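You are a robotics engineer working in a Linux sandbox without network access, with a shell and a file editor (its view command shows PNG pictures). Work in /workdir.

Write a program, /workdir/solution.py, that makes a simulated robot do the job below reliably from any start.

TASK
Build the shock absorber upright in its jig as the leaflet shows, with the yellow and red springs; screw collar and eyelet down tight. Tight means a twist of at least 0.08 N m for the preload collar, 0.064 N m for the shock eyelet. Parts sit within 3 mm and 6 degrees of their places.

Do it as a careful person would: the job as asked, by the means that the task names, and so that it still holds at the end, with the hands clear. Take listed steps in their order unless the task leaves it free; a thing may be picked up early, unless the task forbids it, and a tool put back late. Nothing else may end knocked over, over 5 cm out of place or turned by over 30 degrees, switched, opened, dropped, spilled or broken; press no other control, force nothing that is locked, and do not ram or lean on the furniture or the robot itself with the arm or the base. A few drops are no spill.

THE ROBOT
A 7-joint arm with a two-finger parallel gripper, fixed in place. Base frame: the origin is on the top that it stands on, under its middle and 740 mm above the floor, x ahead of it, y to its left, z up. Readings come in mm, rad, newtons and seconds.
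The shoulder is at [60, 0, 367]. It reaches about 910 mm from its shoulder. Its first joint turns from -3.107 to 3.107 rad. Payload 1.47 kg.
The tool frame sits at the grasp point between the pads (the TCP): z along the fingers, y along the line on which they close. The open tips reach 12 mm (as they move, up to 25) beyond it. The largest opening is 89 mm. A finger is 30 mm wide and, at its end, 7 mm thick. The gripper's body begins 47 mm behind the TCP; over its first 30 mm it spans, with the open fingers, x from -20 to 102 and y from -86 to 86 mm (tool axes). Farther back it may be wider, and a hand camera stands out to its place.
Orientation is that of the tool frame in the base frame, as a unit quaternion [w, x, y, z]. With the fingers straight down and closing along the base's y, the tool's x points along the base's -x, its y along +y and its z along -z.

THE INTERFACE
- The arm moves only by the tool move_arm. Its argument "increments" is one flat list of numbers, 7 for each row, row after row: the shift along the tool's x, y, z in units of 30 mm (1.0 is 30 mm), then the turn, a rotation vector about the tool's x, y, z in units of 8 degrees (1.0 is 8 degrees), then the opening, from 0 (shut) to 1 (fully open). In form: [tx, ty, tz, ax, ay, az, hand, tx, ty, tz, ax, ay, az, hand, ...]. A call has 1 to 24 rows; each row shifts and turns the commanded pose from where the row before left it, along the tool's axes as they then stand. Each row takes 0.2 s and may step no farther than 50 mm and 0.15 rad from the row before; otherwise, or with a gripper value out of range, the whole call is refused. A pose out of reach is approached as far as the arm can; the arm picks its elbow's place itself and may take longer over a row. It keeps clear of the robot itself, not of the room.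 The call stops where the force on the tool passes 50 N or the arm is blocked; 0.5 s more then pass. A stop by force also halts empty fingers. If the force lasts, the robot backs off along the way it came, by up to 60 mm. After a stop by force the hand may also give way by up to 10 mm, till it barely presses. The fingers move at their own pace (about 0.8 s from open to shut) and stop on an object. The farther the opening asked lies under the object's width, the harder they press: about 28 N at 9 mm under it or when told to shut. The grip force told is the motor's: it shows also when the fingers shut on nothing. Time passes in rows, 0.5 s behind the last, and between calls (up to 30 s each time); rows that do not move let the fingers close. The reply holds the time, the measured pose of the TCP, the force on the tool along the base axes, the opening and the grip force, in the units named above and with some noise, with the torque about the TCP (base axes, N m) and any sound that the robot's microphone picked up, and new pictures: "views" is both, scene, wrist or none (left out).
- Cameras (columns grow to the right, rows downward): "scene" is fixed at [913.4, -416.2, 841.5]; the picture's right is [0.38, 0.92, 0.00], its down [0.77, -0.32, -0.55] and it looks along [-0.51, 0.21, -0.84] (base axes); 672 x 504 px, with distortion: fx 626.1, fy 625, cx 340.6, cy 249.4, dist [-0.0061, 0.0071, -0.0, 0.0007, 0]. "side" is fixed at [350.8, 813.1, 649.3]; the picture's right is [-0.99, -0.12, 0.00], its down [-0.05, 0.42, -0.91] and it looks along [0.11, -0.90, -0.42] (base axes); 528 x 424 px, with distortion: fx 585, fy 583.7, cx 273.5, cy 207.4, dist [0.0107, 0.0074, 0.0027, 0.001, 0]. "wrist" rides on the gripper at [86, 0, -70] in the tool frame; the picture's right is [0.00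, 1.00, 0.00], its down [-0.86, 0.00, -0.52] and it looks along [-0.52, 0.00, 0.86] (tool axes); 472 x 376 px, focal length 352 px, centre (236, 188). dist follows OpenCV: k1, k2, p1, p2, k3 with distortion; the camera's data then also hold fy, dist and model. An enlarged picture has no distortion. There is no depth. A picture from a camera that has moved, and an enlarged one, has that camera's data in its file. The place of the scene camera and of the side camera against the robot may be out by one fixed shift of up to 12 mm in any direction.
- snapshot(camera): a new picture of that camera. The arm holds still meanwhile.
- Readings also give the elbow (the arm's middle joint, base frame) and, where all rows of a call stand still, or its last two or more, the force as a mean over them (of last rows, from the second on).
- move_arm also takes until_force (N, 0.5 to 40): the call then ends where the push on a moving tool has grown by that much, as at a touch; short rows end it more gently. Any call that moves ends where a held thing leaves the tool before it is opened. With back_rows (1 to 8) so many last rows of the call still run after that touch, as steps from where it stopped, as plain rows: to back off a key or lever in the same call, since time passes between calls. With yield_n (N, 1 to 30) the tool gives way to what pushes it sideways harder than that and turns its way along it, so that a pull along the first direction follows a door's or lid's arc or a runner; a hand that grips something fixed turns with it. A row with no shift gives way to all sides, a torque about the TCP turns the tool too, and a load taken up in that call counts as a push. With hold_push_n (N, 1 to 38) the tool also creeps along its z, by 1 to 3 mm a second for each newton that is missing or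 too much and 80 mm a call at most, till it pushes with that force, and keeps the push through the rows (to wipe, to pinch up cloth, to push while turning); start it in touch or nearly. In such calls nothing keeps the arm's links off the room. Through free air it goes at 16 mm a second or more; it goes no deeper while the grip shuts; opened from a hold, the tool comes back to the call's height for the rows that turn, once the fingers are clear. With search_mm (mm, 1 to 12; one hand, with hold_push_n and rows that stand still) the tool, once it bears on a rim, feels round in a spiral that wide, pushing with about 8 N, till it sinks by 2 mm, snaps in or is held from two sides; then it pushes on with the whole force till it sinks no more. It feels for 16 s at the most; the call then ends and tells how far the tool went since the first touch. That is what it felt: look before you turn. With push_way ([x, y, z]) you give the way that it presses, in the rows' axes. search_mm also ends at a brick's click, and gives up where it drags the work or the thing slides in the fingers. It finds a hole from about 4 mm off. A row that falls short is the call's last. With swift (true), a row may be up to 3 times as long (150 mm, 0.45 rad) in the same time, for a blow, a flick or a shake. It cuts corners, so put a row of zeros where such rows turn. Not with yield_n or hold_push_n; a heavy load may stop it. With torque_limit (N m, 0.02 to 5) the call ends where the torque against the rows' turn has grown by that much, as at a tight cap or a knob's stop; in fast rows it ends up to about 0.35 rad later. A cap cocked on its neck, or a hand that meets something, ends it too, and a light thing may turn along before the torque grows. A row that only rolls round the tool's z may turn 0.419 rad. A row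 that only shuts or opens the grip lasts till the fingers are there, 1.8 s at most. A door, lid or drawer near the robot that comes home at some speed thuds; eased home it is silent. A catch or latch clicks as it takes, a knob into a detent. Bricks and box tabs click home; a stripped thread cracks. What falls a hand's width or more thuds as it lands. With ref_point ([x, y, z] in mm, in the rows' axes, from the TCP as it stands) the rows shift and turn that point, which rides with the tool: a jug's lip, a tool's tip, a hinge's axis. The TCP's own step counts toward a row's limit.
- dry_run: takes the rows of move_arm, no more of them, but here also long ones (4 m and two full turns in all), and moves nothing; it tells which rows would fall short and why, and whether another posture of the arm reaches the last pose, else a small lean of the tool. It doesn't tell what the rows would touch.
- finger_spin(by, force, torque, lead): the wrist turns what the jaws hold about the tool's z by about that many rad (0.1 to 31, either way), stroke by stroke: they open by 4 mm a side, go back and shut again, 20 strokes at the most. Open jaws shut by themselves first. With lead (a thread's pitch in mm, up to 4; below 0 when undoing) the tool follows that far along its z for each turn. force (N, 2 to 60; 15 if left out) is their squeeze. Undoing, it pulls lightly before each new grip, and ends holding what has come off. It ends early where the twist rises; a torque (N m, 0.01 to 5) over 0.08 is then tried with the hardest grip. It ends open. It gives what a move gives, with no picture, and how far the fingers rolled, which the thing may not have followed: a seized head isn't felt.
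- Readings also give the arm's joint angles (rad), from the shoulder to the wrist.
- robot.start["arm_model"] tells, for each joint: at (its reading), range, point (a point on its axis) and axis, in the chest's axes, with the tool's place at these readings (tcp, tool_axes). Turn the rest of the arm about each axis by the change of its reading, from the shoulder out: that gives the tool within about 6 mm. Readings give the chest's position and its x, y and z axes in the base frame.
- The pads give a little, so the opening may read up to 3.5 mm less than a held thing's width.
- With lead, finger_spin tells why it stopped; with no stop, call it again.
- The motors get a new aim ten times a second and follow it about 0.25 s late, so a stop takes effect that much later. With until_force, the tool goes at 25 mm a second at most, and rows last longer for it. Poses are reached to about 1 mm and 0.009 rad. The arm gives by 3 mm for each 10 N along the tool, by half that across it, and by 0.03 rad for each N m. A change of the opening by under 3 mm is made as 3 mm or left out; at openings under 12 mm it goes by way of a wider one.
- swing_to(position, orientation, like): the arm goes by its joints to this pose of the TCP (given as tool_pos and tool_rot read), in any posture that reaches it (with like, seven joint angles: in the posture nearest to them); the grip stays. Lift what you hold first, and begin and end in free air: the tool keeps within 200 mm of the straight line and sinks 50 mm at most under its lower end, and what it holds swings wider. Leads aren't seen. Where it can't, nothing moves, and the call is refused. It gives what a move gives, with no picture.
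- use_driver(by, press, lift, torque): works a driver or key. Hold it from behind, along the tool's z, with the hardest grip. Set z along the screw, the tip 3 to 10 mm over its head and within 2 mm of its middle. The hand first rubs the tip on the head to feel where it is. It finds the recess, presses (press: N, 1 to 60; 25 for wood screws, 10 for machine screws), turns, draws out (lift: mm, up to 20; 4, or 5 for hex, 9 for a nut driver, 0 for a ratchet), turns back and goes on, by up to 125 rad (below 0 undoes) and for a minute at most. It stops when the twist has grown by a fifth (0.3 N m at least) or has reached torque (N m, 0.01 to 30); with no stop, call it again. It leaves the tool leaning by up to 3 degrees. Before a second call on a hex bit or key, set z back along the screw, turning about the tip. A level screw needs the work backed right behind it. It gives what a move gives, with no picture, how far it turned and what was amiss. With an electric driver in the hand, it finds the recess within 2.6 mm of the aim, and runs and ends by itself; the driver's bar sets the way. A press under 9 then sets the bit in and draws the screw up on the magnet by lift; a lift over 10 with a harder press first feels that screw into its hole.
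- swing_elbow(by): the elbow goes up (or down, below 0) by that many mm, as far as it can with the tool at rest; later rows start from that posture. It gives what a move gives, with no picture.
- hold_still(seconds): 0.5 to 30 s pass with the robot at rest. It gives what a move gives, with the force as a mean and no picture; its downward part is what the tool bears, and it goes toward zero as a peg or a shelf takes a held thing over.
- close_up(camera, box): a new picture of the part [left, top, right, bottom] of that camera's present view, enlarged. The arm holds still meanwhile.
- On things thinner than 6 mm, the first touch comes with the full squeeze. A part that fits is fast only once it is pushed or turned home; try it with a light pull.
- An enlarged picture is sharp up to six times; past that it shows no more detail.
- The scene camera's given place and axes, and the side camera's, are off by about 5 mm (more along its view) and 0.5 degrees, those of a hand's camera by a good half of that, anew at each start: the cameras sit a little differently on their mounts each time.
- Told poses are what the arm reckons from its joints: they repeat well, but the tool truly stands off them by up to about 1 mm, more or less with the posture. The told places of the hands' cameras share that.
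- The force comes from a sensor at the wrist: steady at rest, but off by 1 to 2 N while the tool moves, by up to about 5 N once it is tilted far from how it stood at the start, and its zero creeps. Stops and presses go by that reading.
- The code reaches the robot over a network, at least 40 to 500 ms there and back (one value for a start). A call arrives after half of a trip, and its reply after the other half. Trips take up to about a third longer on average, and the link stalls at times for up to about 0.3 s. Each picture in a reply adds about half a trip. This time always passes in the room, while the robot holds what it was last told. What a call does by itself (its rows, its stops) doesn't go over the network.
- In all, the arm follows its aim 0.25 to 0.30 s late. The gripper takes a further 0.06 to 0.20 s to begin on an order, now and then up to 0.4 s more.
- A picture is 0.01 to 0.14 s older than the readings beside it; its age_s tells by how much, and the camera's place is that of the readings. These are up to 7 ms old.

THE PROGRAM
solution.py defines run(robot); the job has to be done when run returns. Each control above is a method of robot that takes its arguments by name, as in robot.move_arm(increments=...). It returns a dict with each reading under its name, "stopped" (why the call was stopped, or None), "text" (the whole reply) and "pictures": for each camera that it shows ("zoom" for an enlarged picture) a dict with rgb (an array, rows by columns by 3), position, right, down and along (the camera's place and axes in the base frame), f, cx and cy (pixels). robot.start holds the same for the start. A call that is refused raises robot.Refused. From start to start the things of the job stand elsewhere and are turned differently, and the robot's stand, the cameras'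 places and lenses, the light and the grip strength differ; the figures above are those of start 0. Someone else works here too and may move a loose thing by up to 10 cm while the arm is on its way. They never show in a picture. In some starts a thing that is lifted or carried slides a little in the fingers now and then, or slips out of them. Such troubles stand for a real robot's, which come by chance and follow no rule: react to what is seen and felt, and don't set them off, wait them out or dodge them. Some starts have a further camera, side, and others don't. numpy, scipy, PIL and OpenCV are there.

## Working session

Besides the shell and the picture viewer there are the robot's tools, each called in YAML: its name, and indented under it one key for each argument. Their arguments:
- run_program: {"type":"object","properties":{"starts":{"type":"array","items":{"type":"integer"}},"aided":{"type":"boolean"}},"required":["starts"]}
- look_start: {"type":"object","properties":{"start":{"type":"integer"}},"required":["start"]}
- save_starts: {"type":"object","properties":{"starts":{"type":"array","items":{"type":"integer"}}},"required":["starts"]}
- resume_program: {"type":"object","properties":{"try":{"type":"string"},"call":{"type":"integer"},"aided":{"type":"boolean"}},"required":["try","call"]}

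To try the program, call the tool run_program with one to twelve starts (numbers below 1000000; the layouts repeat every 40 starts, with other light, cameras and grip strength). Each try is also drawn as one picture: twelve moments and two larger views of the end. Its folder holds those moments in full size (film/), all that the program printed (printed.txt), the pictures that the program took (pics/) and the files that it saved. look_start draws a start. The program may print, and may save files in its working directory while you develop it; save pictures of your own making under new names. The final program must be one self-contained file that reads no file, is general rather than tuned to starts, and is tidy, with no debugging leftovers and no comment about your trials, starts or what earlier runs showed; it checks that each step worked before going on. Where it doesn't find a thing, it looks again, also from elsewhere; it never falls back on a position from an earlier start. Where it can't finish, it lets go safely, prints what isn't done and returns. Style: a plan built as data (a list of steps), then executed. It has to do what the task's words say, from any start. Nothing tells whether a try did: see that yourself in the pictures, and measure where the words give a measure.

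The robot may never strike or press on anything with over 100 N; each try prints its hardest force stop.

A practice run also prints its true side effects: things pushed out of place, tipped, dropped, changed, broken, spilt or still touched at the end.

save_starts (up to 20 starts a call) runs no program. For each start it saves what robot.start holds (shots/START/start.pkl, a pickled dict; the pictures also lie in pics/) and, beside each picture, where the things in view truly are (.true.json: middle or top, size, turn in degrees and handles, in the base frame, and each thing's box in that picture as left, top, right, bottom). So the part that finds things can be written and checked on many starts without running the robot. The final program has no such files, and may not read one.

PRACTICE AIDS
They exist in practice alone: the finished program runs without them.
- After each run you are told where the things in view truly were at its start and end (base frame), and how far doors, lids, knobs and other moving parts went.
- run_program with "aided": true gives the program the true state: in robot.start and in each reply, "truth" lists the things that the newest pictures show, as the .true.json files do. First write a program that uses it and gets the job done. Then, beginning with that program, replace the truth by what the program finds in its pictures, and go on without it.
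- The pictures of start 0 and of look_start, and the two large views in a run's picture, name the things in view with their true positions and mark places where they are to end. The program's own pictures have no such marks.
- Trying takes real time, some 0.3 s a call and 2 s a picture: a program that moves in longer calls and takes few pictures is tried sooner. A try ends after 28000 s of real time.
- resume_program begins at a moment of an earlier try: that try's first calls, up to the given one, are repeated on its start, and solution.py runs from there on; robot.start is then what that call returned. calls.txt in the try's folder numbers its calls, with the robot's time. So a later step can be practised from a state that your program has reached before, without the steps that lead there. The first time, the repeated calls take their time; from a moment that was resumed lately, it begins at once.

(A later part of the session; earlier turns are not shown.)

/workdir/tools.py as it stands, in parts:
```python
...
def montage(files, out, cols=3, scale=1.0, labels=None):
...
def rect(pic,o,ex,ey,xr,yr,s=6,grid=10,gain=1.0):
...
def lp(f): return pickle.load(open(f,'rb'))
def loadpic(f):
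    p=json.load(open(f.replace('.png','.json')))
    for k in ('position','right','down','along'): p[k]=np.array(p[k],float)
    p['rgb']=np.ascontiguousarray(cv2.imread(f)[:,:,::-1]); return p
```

View /workdir/tmp/m0.png

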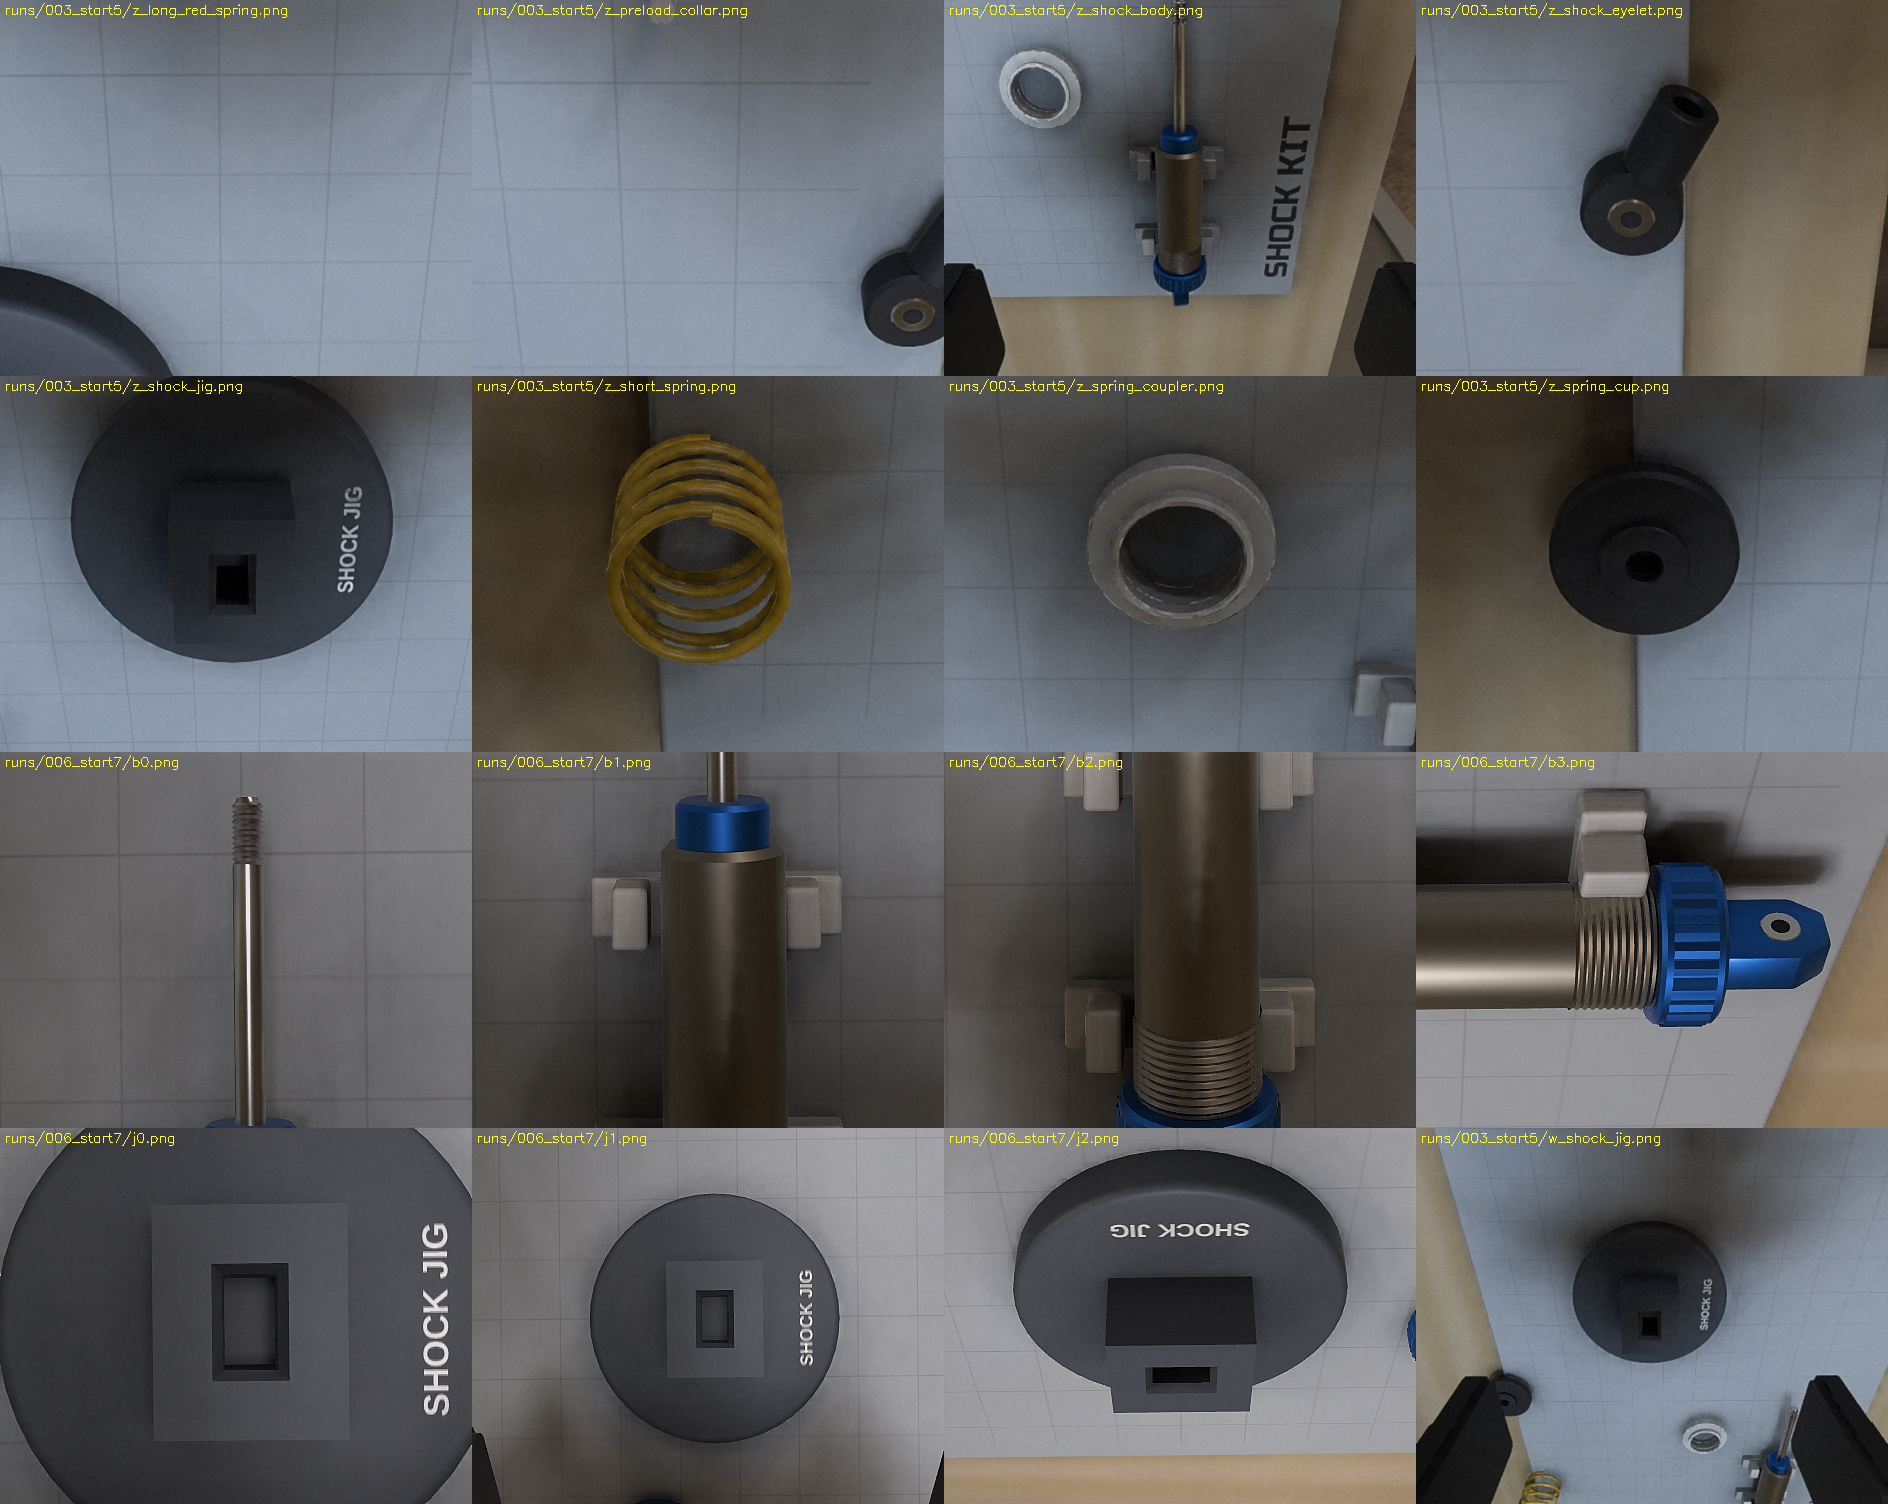

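View /workdir/tmp/m1.png

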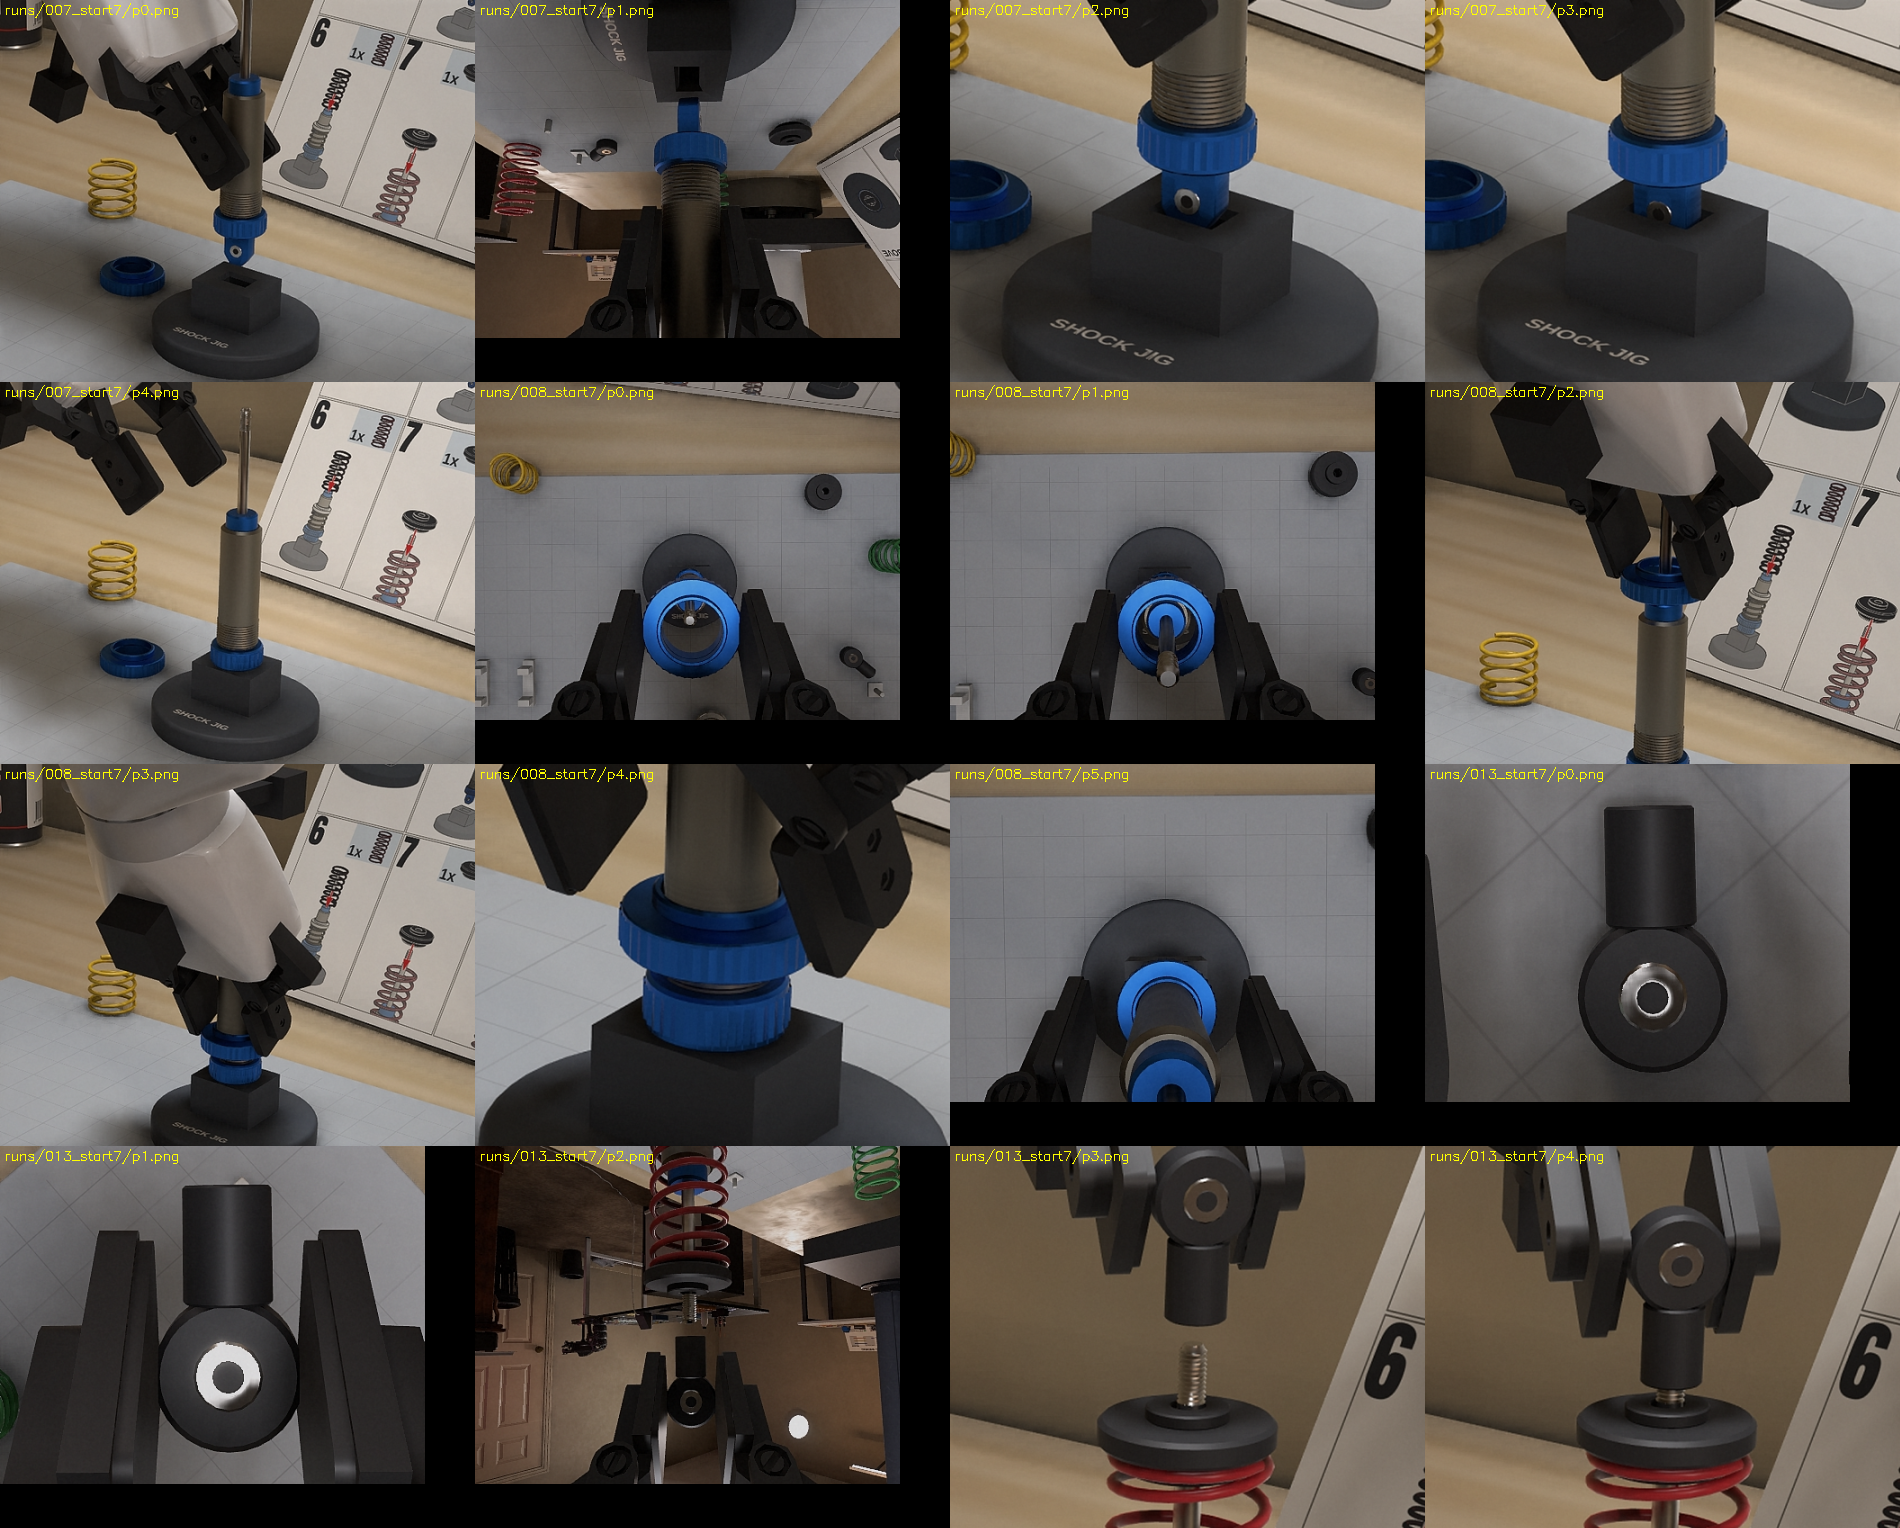

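```bash
cd /workdir; mkdir -p src; cat > src/10_geometry.py <<'EOF'
import itertools
from dataclasses import dataclass

import cv2
import numpy as np
from scipy import ndimage
from scipy.spatial.transform import Rotation

# Units: millimetres, radians, newtons. A pose is a 4 x 4 matrix in the base frame.
X, Y, Z = np.eye(3)
DEG = np.pi / 180
BOARD_TOP = 8.0
FULL_OPENING = 89.0


class Trouble(Exception):
    """A step did not go as it should."""


# ---------------------------------------------------------------- geometry

def norm(v):
    return np.linalg.norm(v, axis=-1)


def unit(v):
    v = np.asarray(v, float)
    return v / np.maximum(norm(v), 1e-12)[..., None]


def heading(angle):
    return np.stack([np.cos(angle), np.sin(angle), np.zeros_like(angle)], -1)


def wrap(angle, period=2 * np.pi):
    return (angle + period / 2) % period - period / 2


def pose(position=(0, 0, 0), rotation=np.eye(3)):
    out = np.eye(4)
    out[:3, :3], out[:3, 3] = rotation, position
    return out


def shift(v):
    return pose(v)


def turn(rotvec, about=(0, 0, 0)):
    rotation = cv2.Rodrigues(np.asarray(rotvec, float))[0]
    return pose(about - rotation @ about, rotation)


def frame(position, z, x=X):
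    """The pose whose z axis is z and whose x axis is as near to x as can be."""
    z = unit(z)
    if norm(np.cross(z, x)) < 1e-6:
        x = np.roll(x, 1)
    y = unit(np.cross(z, x))
    return pose(position, np.column_stack([np.cross(y, z), y, z]))


def inverse(T):
    return pose(-T[:3, :3].T @ T[:3, 3], T[:3, :3].T)


def moved(T, points):
    return np.asarray(points, float) @ T[:3, :3].T + T[:3, 3]


def rotvec_of(T):
    return Rotation.from_matrix(T[..., :3, :3]).as_rotvec()


def angle_between(a, b):
    return np.arccos(np.clip(np.sum(unit(a) * unit(b), -1), -1, 1))


def yaw_of(T):
    return np.arctan2(T[1, 0], T[0, 0])


def gap(A, B):
    """Distance and angle between two poses."""
    return norm(A[:3, 3] - B[:3, 3]), norm(rotvec_of(inverse(A) @ B))


def between(A, B, step, step_angle):
    """Evenly spaced poses on the straight way from A (left out) to B."""
    distance, angle = gap(A, B)
    count = int(max(1, np.ceil(distance / step), np.ceil(angle / step_angle)))
    rotvec = rotvec_of(inverse(A) @ B)
    return [shift((B - A)[:3, 3] * k / count) @ A @ turn(rotvec * k / count) for k in range(1, count + 1)]


EOF
cat > src/40_kinematics.py <<'EOF'
# ---------------------------------------------------------------- kinematics

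class Kinematics:
    """Forward and inverse kinematics for many postures at once."""

    def __init__(self, start):
        model = start["arm_model"]
        chest = pose(start["chest position"], np.transpose(start["chest axes"]))
        self.at = np.array(model["at"])
        self.low, self.high = np.transpose(model["range"])
        self.points = moved(chest, model["point"])
        self.axes = unit(np.array(model["axis"]) @ chest[:3, :3].T)
        self.tool = chest @ frame(model["tcp"], model["tool_axes"][2], model["tool_axes"][0])
        self.skews = np.array([np.cross(np.eye(3), axis) for axis in self.axes])

    def forward(self, q):
        """Tool poses, joint points and joint axes of the postures q (n x 7)."""
        change = (np.atleast_2d(q) - self.at)[..., None, None]
        turns = np.eye(3) + np.sin(change) * self.skews + (1 - np.cos(change)) * (self.skews @ self.skews)
        R, p = np.tile(np.eye(3), (len(change), 1, 1)), np.zeros((len(change), 3))
        points, axes = [], []
        for j in range(7):
            points.append(R @ self.points[j] + p)
            axes.append(R @ self.axes[j])
            R = R @ turns[:, j]
            p = points[-1] - R @ self.points[j]
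        T = np.tile(np.eye(4), (len(change), 1, 1))
        T[:, :3, :3], T[:, :3, 3] = R @ self.tool[:3, :3], R @ self.tool[:3, 3] + p
        return T, np.stack(points, 1), np.stack(axes, 1)

    def solve(self, goals, q, rounds, ease=0.0):
        """Postures near q that reach the goals; with ease they also drift towards comfort."""
        q = np.array(q, float)
        for k in range(rounds + 1):
            T, points, axes = self.forward(q)
            error = np.hstack([(goals - T)[:, :3, 3] / 300,
                               rotvec_of(goals[:, :3, :3] @ T[:, :3, :3].transpose(0, 2, 1))])
            if k == rounds:
                return q, norm(error) < 0.004
            J = np.concatenate([np.cross(axes, T[:, None, :3, 3] - points) / 300, axes], 2)
            back = J @ np.linalg.inv(J.transpose(0, 2, 1) @ J + 1e-3 * np.eye(6))
            step = (back @ error[..., None])[..., 0]
            if ease and k < rounds - 4:
                pull = -ease * q * [0, 0, 1, 0, 0.1, 0, 0.1]
                step += pull - (back @ (pull[:, None] @ J).transpose(0, 2, 1))[..., 0]
            q += step * np.minimum(1, 0.6 / np.maximum(np.abs(step).max(1, keepdims=True), 1e-9))
            if ease:
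                q[:, [4, 6]] = wrap(q[:, [4, 6]])

    def room(self, q):
        """How far each posture is from the nearest end of a joint."""
        return np.minimum(q - self.low, self.high - q).min(-1)


EOF
cat src/10_geometry.py src/40_kinematics.py > solution.py; cat >> solution.py <<'EOF'
import time
L=open('log.txt','w')
def log(*a): L.write(' '.join(str(x) for x in a)+'\n'); L.flush()
def T_of(o):
    w,x,y,z=o['tool_rot']; return pose(o['tool_pos'],Rotation.from_quat([x,y,z,w]).as_matrix())
def quat(T):
    x,y,z,w=Rotation.from_matrix(T[:3,:3]).as_quat(); return [w,x,y,z]
def rows(A,poses,h):
    out=[]
    for B in poses:
        D=inverse(A)@B; out+=list(D[:3,3]/30)+list(rotvec_of(D)/(8*DEG))+[h]; A=B
    return [float(v) for v in out]
def run(robot):
    K=Kinematics(robot.start); o=robot.start; T=T_of(o); q=np.array(o['joint angles'])
    log('fk',gap(K.forward(q)[0][0],T))
    C=T.copy()
    def rep(tag,o,C):
        M=T_of(o); log(tag,'t',o['clock'],'real %.1f'%(time.time()-t0),'err',np.round((M-C)[:3,3],2),np.round(rotvec_of(M@inverse(C))/DEG,2),'fk',np.round((K.forward(o['joint angles'])[0][0]-M)[:3,3],1),'q',o['joint angles'],o['stopped'])
    t0=time.time()
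    def tl(p,az,th): return frame(p,-Z,-heading(az))@turn([0,-th,0])
    for G in [tl([450,100,350],0,0),tl([450,100,250],0.5,-0.6),tl([450,100,150],0.5,-0.6),tl([453,100,150],0.5,-0.6),tl([453,101,150],0.5,-0.6),tl([453,101,300],0.5,-0.6)]:
        ps=between(C,G,40,0.14)
        qq=np.array([o['joint angles']])
        for P in ps: qq,ok=K.solve(P[None],qq,4)
        o=robot.move_arm(increments=rows(C,ps,0.6)); C=G; rep('go',o,C); log('   pred',np.round(qq[0],3))
        o=robot.move_arm(increments=rows(C,[C],0.6)); rep('  zero',o,C)
        o=robot.hold_still(seconds=1); rep('  still',o,C)
    for G in [tl([600,200,330],0.3,0.5),tl([300,250,330],2.5,-0.6),tl([450,100,330],-1.5,0.7),tl([450,100,330],1.5,0.7),tl([450,100,330],3.0,0.7)]:
        az=np.arctan2(G[1,3],G[0,3]-60)
        seeds=np.array([[az,0,0,2,a,1,b] for a in (0,1.5,-1.5,3) for b in (0,2,-2)])
        qs,ok=K.solve(np.tile(G,(len(seeds),1,1)),seeds,30,0.3)
        ok&=K.room(qs)>0.1
        log(np.unique(np.round(qs[ok],1),axis=0))
        qs=qs[ok]; q=qs[np.argmin(np.abs(qs-o['joint angles']).max(1))]
        try:
            o=robot.swing_to(position=G[:3,3].tolist(),orientation=quat(G),like=q.tolist())
        except robot.Refused as e:
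            log('refused',e); continue
        C=G; rep('swing',o,C); log('   like',np.round(q,3),o['text'][:200])
        o=robot.move_arm(increments=rows(C,[C]*3,0.6)); rep('  zero',o,C)
        G=shift([0,0,-120])@G; ps=between(C,G,40,0.14)
        qq=np.array([o['joint angles']])
        for P in ps: qq,ok=K.solve(P[None],qq,4)
        o=robot.move_arm(increments=rows(C,ps,0.6)); rep('  down',o,G); log('   pred',np.round(qq[0],3))
        o=robot.move_arm(increments=rows(G,between(G,C,40,0.14),0.6)); rep('  up',o,C)
    for i in range(3):
        robot.snapshot(camera='wrist'); log('snap %.1f'%(time.time()-t0))
    for i in range(3):
        robot.close_up(camera='wrist',box=[100,100,200,180]); log('zoom %.1f'%(time.time()-t0))
    o=robot.hold_still(seconds=20); log('still20 %.1f'%(time.time()-t0))
EOF
```

```text
(no output)
```

run_program:
  starts: [7,47]
  aided: true

```text
start 7: the program ran to its end; ended at 81 s after 45 calls; force stops 0; side effects: none; picture: runs/020_start7/film.png
truly, at the start (base frame, mm): shock body middle [628.0, 236.0, 26.0], turned -90.0 degrees; short spring middle [630.0, 13.0, 26.0], turned -22.0 degrees; spring coupler middle [428.0, 284.0, 15.0], turned 99.0 degrees; long red spring middle [266.0, 299.0, 43.0], turned -175.0 degrees; spring cup middle [308.0, 32.0, 15.0], turned 102.0 degrees; preload collar middle [546.0, 100.0, 15.0], turned 36.0 degrees; shock eyelet middle [272.0, 213.0, 14.0], turned 49.0 degrees; shock kit board middle [450.0, 160.0, 12.0], turned 180.0 degrees; long green spring middle [240.0, 100.0, 43.0], turned 180.0 degrees; shock jig middle [450.0, 125.0, 28.0], turned 180.0 degrees
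truly, at the end (base frame, mm): shock body middle [628.0, 236.0, 26.0], turned -90.0 degrees; short spring middle [630.0, 13.0, 26.0], turned -22.0 degrees; spring coupler middle [428.0, 284.0, 15.0], turned 99.0 degrees; long red spring middle [266.0, 299.0, 43.0], turned -175.0 degrees; spring cup middle [308.0, 32.0, 15.0], turned 102.0 degrees; preload collar middle [546.0, 100.0, 15.0], turned 36.0 degrees; shock eyelet middle [272.0, 213.0, 14.0], turned 49.0 degrees; shock jig middle [450.0, 125.0, 28.0], turned 180.0 degrees; shock kit board middle [450.0, 160.0, 12.0], turned 180.0 degrees; long green spring middle [240.0, 100.0, 43.0], turned 180.0 degrees; shock leaflet middle [371.0, -166.0, 133.0], turned 173.0 degrees

start 47: the program ran to its end; ended at 86 s after 45 calls; force stops 0; side effects: none; picture: runs/020_start47/film.png
truly, at the start (base frame, mm): shock body middle [628.0, 236.0, 26.0], turned -90.0 degrees; short spring middle [630.0, 13.0, 26.0], turned -22.0 degrees; spring coupler middle [428.0, 284.0, 15.0], turned 99.0 degrees; long red spring middle [266.0, 299.0, 43.0], turned -175.0 degrees; spring cup middle [308.0, 32.0, 15.0], turned 102.0 degrees; preload collar middle [546.0, 100.0, 15.0], turned 36.0 degrees; shock eyelet middle [272.0, 213.0, 14.0], turned 49.0 degrees; shock leaflet middle [371.0, -166.0, 133.0], turned 173.0 degrees; shock jig middle [450.0, 125.0, 28.0], turned 180.0 degrees; shock kit board middle [450.0, 160.0, 12.0], turned 180.0 degrees; long green spring middle [240.0, 100.0, 43.0], turned 180.0 degrees
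truly, at the end (base frame, mm): shock body middle [628.0, 236.0, 26.0], turned -90.0 degrees; short spring middle [630.0, 13.0, 26.0], turned -22.0 degrees; spring coupler middle [428.0, 284.0, 15.0], turned 99.0 degrees; long red spring middle [266.0, 299.0, 43.0], turned -175.0 degrees; spring cup middle [308.0, 32.0, 15.0], turned 102.0 degrees; preload collar middle [546.0, 100.0, 15.0], turned 36.0 degrees; shock eyelet middle [272.0, 213.0, 14.0], turned 49.0 degrees; shock jig middle [450.0, 125.0, 28.0], turned 180.0 degrees; shock kit board middle [450.0, 160.0, 12.0], turned 180.0 degrees; long green spring middle [240.0, 100.0, 43.0], turned 180.0 degrees; shock leaflet middle [371.0, -166.0, 133.0], turned 173.0 degrees
```

```bash
cd /workdir; ls runs | tail -2; cat runs/020_start7/log.txt | cut -c1-220; tail -3 runs/021*/log.txt
```

```text
020_start47
020_start7
fk (np.float64(0.9497663159369164), np.float64(0.0025414212766917813))
go t 1.8 real 0.7 err [ 0.5 -0.9  0.5] [0.11 0.   0.  ] fk [0.1 0.4 0.4] q [0.471, -0.244, -0.204, 2.222, -0.052, 1.157, -2.85] None
   pred [ 0.473 -0.243 -0.204  2.224 -0.053  1.157 -2.846]
  zero t 2.6 real 1.0 err [ 0.1 -0.1  0.8] [ 0.   -0.11  0.  ] fk [-0.2 -0.1 -0.7] q [0.471, -0.244, -0.202, 2.224, -0.054, 1.157, -2.845] None
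  still t 4.2 real 1.4 err [ 0.1 -0.1  0.8] [ 0.   -0.11  0.  ] fk [-0.2 -0.1 -0.7] q [0.471, -0.244, -0.202, 2.224, -0.054, 1.157, -2.845] None
go t 7.6 real 2.5 err [ 0.2  0.5 -0.1] [ 0.35  0.26 -0.3 ] fk [ 0.  -0.5 -0.3] q [2.41, -1.183, -1.564, 1.726, -0.876, 2.042, -2.587] None
   pred [ 0.494  0.353 -0.203  1.822 -0.052  1.561 -3.343]
  zero t 8.4 real 3.2 err [0.1 0.5 0.2] [ 0.16  0.1  -0.23] fk [-0.5  0.2 -0.3] q [2.409, -1.182, -1.562, 1.73, -0.876, 2.04, -2.585] None
  still t 10.0 real 3.7 err [0.1 0.5 0.2] [ 0.16  0.1  -0.23] fk [-0.5  0.2 -0.3] q [2.409, -1.182, -1.562, 1.73, -0.876, 2.04, -2.585] None
go t 11.3 real 4.1 err [ 0.   0.5 -0.2] [ 0.24 -0.07  0.27] fk [-0.1 -0.2  0.2] q [2.419, -1.3, -1.71, 1.805, -1.025, 1.89, -2.587] None
   pred [ 2.421 -1.303 -1.709  1.802 -1.026  1.895 -2.581]
  zero t 12.1 real 4.4 err [0.2 0.3 0.2] [ 0.27 -0.21  0.25] fk [-0.  -0.3 -0.2] q [2.417, -1.299, -1.71, 1.806, -1.025, 1.888, -2.587] None
  still t 13.7 real 4.9 err [0.2 0.3 0.2] [ 0.24 -0.22  0.15] fk [-0.  -0.3 -0.2] q [2.417, -1.299, -1.71, 1.806, -1.025, 1.888, -2.587] None
go t 14.5 real 5.4 err [0.8 0.  0.3] [ 0.21 -0.11  0.14] fk [-0.5  0.5  0. ] q [2.426, -1.3, -1.712, 1.791, -1.026, 1.892, -2.594] None
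   pred [ 2.428 -1.299 -1.715  1.789 -1.024  1.894 -2.589]
  zero t 15.3 real 5.7 err [0.7 0.2 0.3] [ 0.27 -0.21  0.25] fk [-0.4  0.3  0. ] q [2.426, -1.3, -1.712, 1.791, -1.026, 1.892, -2.592] None
  still t 16.8 real 6.2 err [0.7 0.1 0.3] [ 0.34 -0.19  0.11] fk [-0.4  0.4  0. ] q [2.426, -1.3, -1.712, 1.791, -1.026, 1.892, -2.592] None
go t 17.6 real 6.4 err [0.1 0.3 0.1] [ 0.27 -0.21  0.25] fk [ 0.  -0.   0.2] q [2.428, -1.3, -1.712, 1.791, -1.026, 1.892, -2.59] None
   pred [ 2.431 -1.3   -1.715  1.788 -1.024  1.894 -2.587]
  zero t 18.4 real 6.7 err [0.1 0.2 0.1] [ 0.27 -0.21  0.25] fk [0.  0.1 0.2] q [2.428, -1.3, -1.712, 1.791, -1.026, 1.892, -2.59] None
  still t 19.9 real 7.2 err [0.1 0.2 0.1] [ 0.27 -0.21  0.25] fk [0.  0.1 0.2] q [2.428, -1.3, -1.712, 1.791, -1.026, 1.892, -2.59] None
go t 21.5 real 8.0 err [-0.2  0.5  1.1] [ 0.27 -0.21  0.25] fk [ 0.1 -0.7 -0.6] q [2.426, -1.105, -1.513, 1.651, -0.812, 2.114, -2.609] None
   pred [ 2.431 -1.112 -1.513  1.645 -0.814  2.121 -2.602]
  zero t 22.3 real 8.3 err [0.  0.3 0.3] [ 0.27 -0.21  0.25] fk [0.2 0.2 0.5] q [2.428, -1.105, -1.513, 1.649, -0.812, 2.114, -2.611] None
  still t 23.9 real 8.7 err [0.  0.3 0.3] [ 0.27 -0.21  0.25] fk [0.2 0.2 0.5] q [2.428, -1.105, -1.513, 1.649, -0.812, 2.114, -2.611] None
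[[ 0.2  0.5  0.2  1.4  2.9 -0.8  0.2]]
swing t 29.6 real 10.7 err [ 0.3 -0.7 -0.4] [ 0.18  0.12 -0.29] fk [ 0.5 -0.4  0.6] q [0.206, 0.457, 0.258, 1.422, 2.906, -0.787, 0.241] None
   like [ 0.244  0.453  0.203  1.422  2.946 -0.784  0.208] clock: 29.6
tool_pos: [600.3, 199.3, 329.6]
tool_rot: [0.244, -0.142, 0.959, 0.038]
contact_force: [-1.2, -0.1, -1.0]
wrist_torque: [0.04, -0.21, 0.01]
grip_width: 52.8
gripper_force: 0.1
joint angles
  zero t 30.8 real 11.4 err [-0.2  0.2  0. ] [0.1  0.08 0.05] fk [-0.1 -0.1 -0.6] q [0.206, 0.457, 0.26, 1.424, 2.908, -0.787, 0.236] None
  down t 32.0 real 11.8 err [-0.6  0.1 -0.1] [ 0.12  0.09 -0.05] fk [ 0.1  0.7 -0.3] q [0.175, 0.559, 0.333, 1.646, 2.66, -0.504, 0.485] None
   pred [ 0.272  0.549  0.179  1.629  2.837 -0.489  0.336]
  up t 33.2 real 12.3 err [-0.1 -0.3 -0.3] [0.1  0.08 0.05] fk [ 0.4 -1.  -0.5] q [0.059, 0.48, 0.487, 1.436, 2.742, -0.805, 0.354] None
[[ 0.9 -0.4  0.3  2.5 -0.5  1.2  2. ]
 [ 1.  -0.4  0.2  2.5 -0.6  1.2  2. ]
 [ 1.1 -0.3  0.1  2.4 -0.6  1.2  2. ]
 [ 1.2  0.2  0.1  2.   2.5 -1.2 -1. ]]
swing t 35.4 real 13.0 err [-0.5  0.1  0.4] [-0.1   0.1   0.11] fk [-0.2  0.  -0.3] q [1.129, 0.18, 0.129, 2.016, 2.517, -1.237, -0.948] None
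   like [ 1.175  0.179  0.078  2.015  2.523 -1.232 -0.951] clock: 35.4
tool_pos: [299.5, 250.1, 330.4]
tool_rot: [0.094, 0.907, -0.3, 0.28]
contact_force: [-0.5, 0.1, -0.7]
wrist_torque: [-0.04, -0.1, 0.04]
grip_width: 52.8
gripper_force: 0.1
joint angles: [1
  zero t 36.6 real 13.7 err [-0.3  0.1  0.2] [-0.14  0.23 -0.04] fk [-0.1  0.  -0.6] q [1.127, 0.182, 0.129, 2.014, 2.519, -1.237, -0.946] None
  down t 38.0 real 14.2 err [-0.4 -0.5 -0.2] [-0.11  0.22 -0.14] fk [ 0.5 -0.5 -0.1] q [1.162, 0.393, 0.134, 2.15, 2.398, -0.997, -0.665] None
   pred [ 1.183  0.39   0.113  2.151  2.402 -0.99  -0.669]
  up t 39.3 real 14.6 err [ 0.3 -0.2  0.3] [-0.04  0.19 -0.  ] fk [ 0.3 -0.5 -0.5] q [1.075, 0.182, 0.183, 2.016, 2.51, -1.241, -0.939] None
[[ 0.6  0.   0.   2.1 -0.6  1.5 -0.9]]
swing t 43.8 real 16.1 err [-0.1 -0.1  0.4] [ 0.24 -0.11 -0.13] fk [0.3 0.2 0.1] q [0.461, 0.009, 0.127, 2.096, -0.599, 1.452, -0.85] None
   like [ 5.890e-01  1.200e-02 -1.000e-03  2.095e+00 -5.990e-01  1.454e+00
 -8.520e-01] clock: 43.8
tool_pos: [449.9, 99.9, 330.4]
tool_rot: [0.25, 0.642, 0.687, -0.232]
contact_force: [0.9, 0.0, 0.2]
wrist_torque: [-0.01, 0.11, -0.1]
grip_width: 52.8
gripper_force: 0.0
joint angles: [0.
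  zero t 45.0 real 16.8 err [-0.2  0.2  0.3] [ 0.24 -0.11 -0.13] fk [-0.1 -0.5 -0.4] q [0.461, 0.009, 0.127, 2.098, -0.599, 1.452, -0.848] None
  down t 46.2 real 17.2 err [ 0.   0.3 -0.3] [ 0.06 -0.15 -0.21] fk [ 0.   0.2 -0. ] q [0.557, 0.204, 0.005, 2.218, -0.661, 1.185, -0.672] None
   pred [ 0.453  0.206  0.113  2.215 -0.679  1.199 -0.664]
  up t 47.4 real 17.7 err [-0.7 -0.1  0.4] [0.13 0.04 0.07] fk [-0.4  0.1 -0.6] q [0.559, 0.009, 0.03, 2.098, -0.597, 1.454, -0.853] None
[[-0.1 -0.2 -0.   2.4  0.8  1.1  1.1]
 [-0.1 -0.2 -0.   2.4  0.8  1.1  1.2]
 [-0.  -0.2 -0.1  2.4  0.8  1.1  1.2]
 [ 1.  -0.5 -1.   2.4  0.4  0.9  1.5]]
swing t 50.5 real 18.7 err [-0.2 -0.2  0.3] [0.05 0.01 0.  ] fk [-0.2 -0.4 -0.2] q [-0.059, -0.229, -0.037, 2.388, 0.778, 1.145, 1.152] None
   like [-9.800e-02 -2.280e-01  2.000e-03  2.387e+00  7.850e-01  1.148e+00
  1.149e+00] clock: 50.5
tool_pos: [449.8, 99.8, 330.3]
tool_rot: [0.251, -0.64, 0.687, 0.234]
contact_force: [-0.7, 0.3, 0.2]
wrist_torque: [-0.04, -0.04, -0.05]
grip_width: 52.8
gripper_force: 0.0
joint angles: 
  zero t 51.7 real 19.4 err [-0.3 -0.2  0. ] [ 0.12 -0.12  0.13] fk [ 0.2 -0.3  0.1] q [-0.058, -0.229, -0.037, 2.388, 0.778, 1.143, 1.15] None
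  down t 52.9 real 19.8 err [ 0.5 -0.1 -0.3] [ 0.22 -0.08  0.23] fk [-0.6  0.2 -0.1] q [-0.03, 0.021, -0.024, 2.482, 0.965, 0.906, 0.86] None
   pred [-0.027  0.017 -0.025  2.484  0.965  0.901  0.865]
  up t 54.1 real 20.3 err [-0.1  0.3  0.7] [-0.06 -0.09  0.05] fk [ 0.1  0.  -0.3] q [-0.054, -0.23, -0.038, 2.388, 0.777, 1.141, 1.155] None
[[ 0.1  0.3 -0.   1.6  0.2  1.9  0.3]
 [ 0.2  0.3 -0.   1.6  0.2  1.9  0.3]]
swing t 55.9 real 20.9 err [0.  0.1 0.1] [0.12 0.24 0.02] fk [-0.4 -0.3 -0.2] q [0.126, 0.344, 0.009, 1.62, 0.182, 1.859, 0.265] None
   like [0.131 0.341 0.004 1.623 0.183 1.854 0.266] clock: 55.9
tool_pos: [450.0, 100.1, 330.1]
tool_rot: [-0.025, 0.936, -0.066, -0.344]
contact_force: [1.9, 0.1, 1.0]
wrist_torque: [-0.02, 0.13, 0.0]
grip_width: 52.8
gripper_force: 0.0
joint angles: 
  zero t 57.1 real 21.6 err [0.1 0.1 0.2] [0.01 0.25 0.06] fk [ 0.1 -0.2  0.2] q [0.126, 0.344, 0.009, 1.618, 0.182, 1.859, 0.267] None
  down t 58.3 real 22.1 err [0.3 0.2 0. ] [0.01 0.25 0.06] fk [ 0.8 -0.5  0.2] q [0.131, 0.476, 0.01, 1.78, 0.178, 1.567, 0.22] None
   pred [0.134 0.472 0.009 1.787 0.178 1.563 0.22 ]
  up t 59.5 real 22.6 err [-0.1  0.2 -0.2] [-0.01 -0.    0.06] fk [-0.  -0.5 -0.2] q [0.122, 0.34, 0.014, 1.625, 0.18, 1.852, 0.267] None
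snap 23.8
snap 24.2
snap 24.5
zoom 24.8
zoom 25.1
zoom 25.3
still20 31.5tail: cannot open 'runs/021*/log.txt' for reading: No such file or directory
```

```bash
cd /workdir; cat > tmp/g.py <<'EOF'
import sys; sys.path.insert(0,'.')
from tools import *
from scipy.spatial.transform import Rotation as Rot
def q2R(q): return Rot.from_quat([q[1],q[2],q[3],q[0]]).as_matrix()
ims=[];lab=[]
for n in ['g_x0','g_x50','g_x100','g_X','g_Y','g_y']:
    p=lp('runs/005_start7/%s.pkl'%n); R=q2R(p['tool_rot']); t=np.array(p['tool_pos'])
    v=R.T@(t-p['position']); print(n,p['grip'],np.round(v),p['f'])
    if abs(v[0])>abs(v[1]): im=rect(p,t,R[:,1],R[:,2],(-100,100),(-130 if n!='g_X' else -260,40),s=3.2 if n!='g_X' else 2,grid=20,gain=1.8)
    else: im=rect(p,t,R[:,0],R[:,2],(-100,130),(-260,40),s=2.2,grid=20,gain=1.8)
    ims.append(im); lab.append(n)
montage(ims,'tmp/m0.png',cols=3,labels=lab)
ims=[];lab=[]
for s in [6,8,21,26,34,31]:
    p=loadpic('shots/%d/pics/000_scene.png'%s)
    ims.append(rect(p,[0,0,100],[1,0,0],[0,1,0],(-250,300),(-250,350),s=1.1,grid=50,gain=1.8)); lab.append(str(s))
montage(ims,'tmp/m1.png',cols=3,labels=lab)
EOF
python3 tmp/g.py
```

```text
g_x0 0.0 [480.   1.  -0.] 1451.8
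g_x50 44.8 [480.   1.  -0.] 1451.0
g_x100 88.9 [480.   1.   0.] 1452.6
g_X 44.1 [480.   1.  -0.] 678.6
g_Y 44.1 [   1. -480.    0.] 678.6
g_y 44.1 [   1. -480.    0.] 1451.8
```

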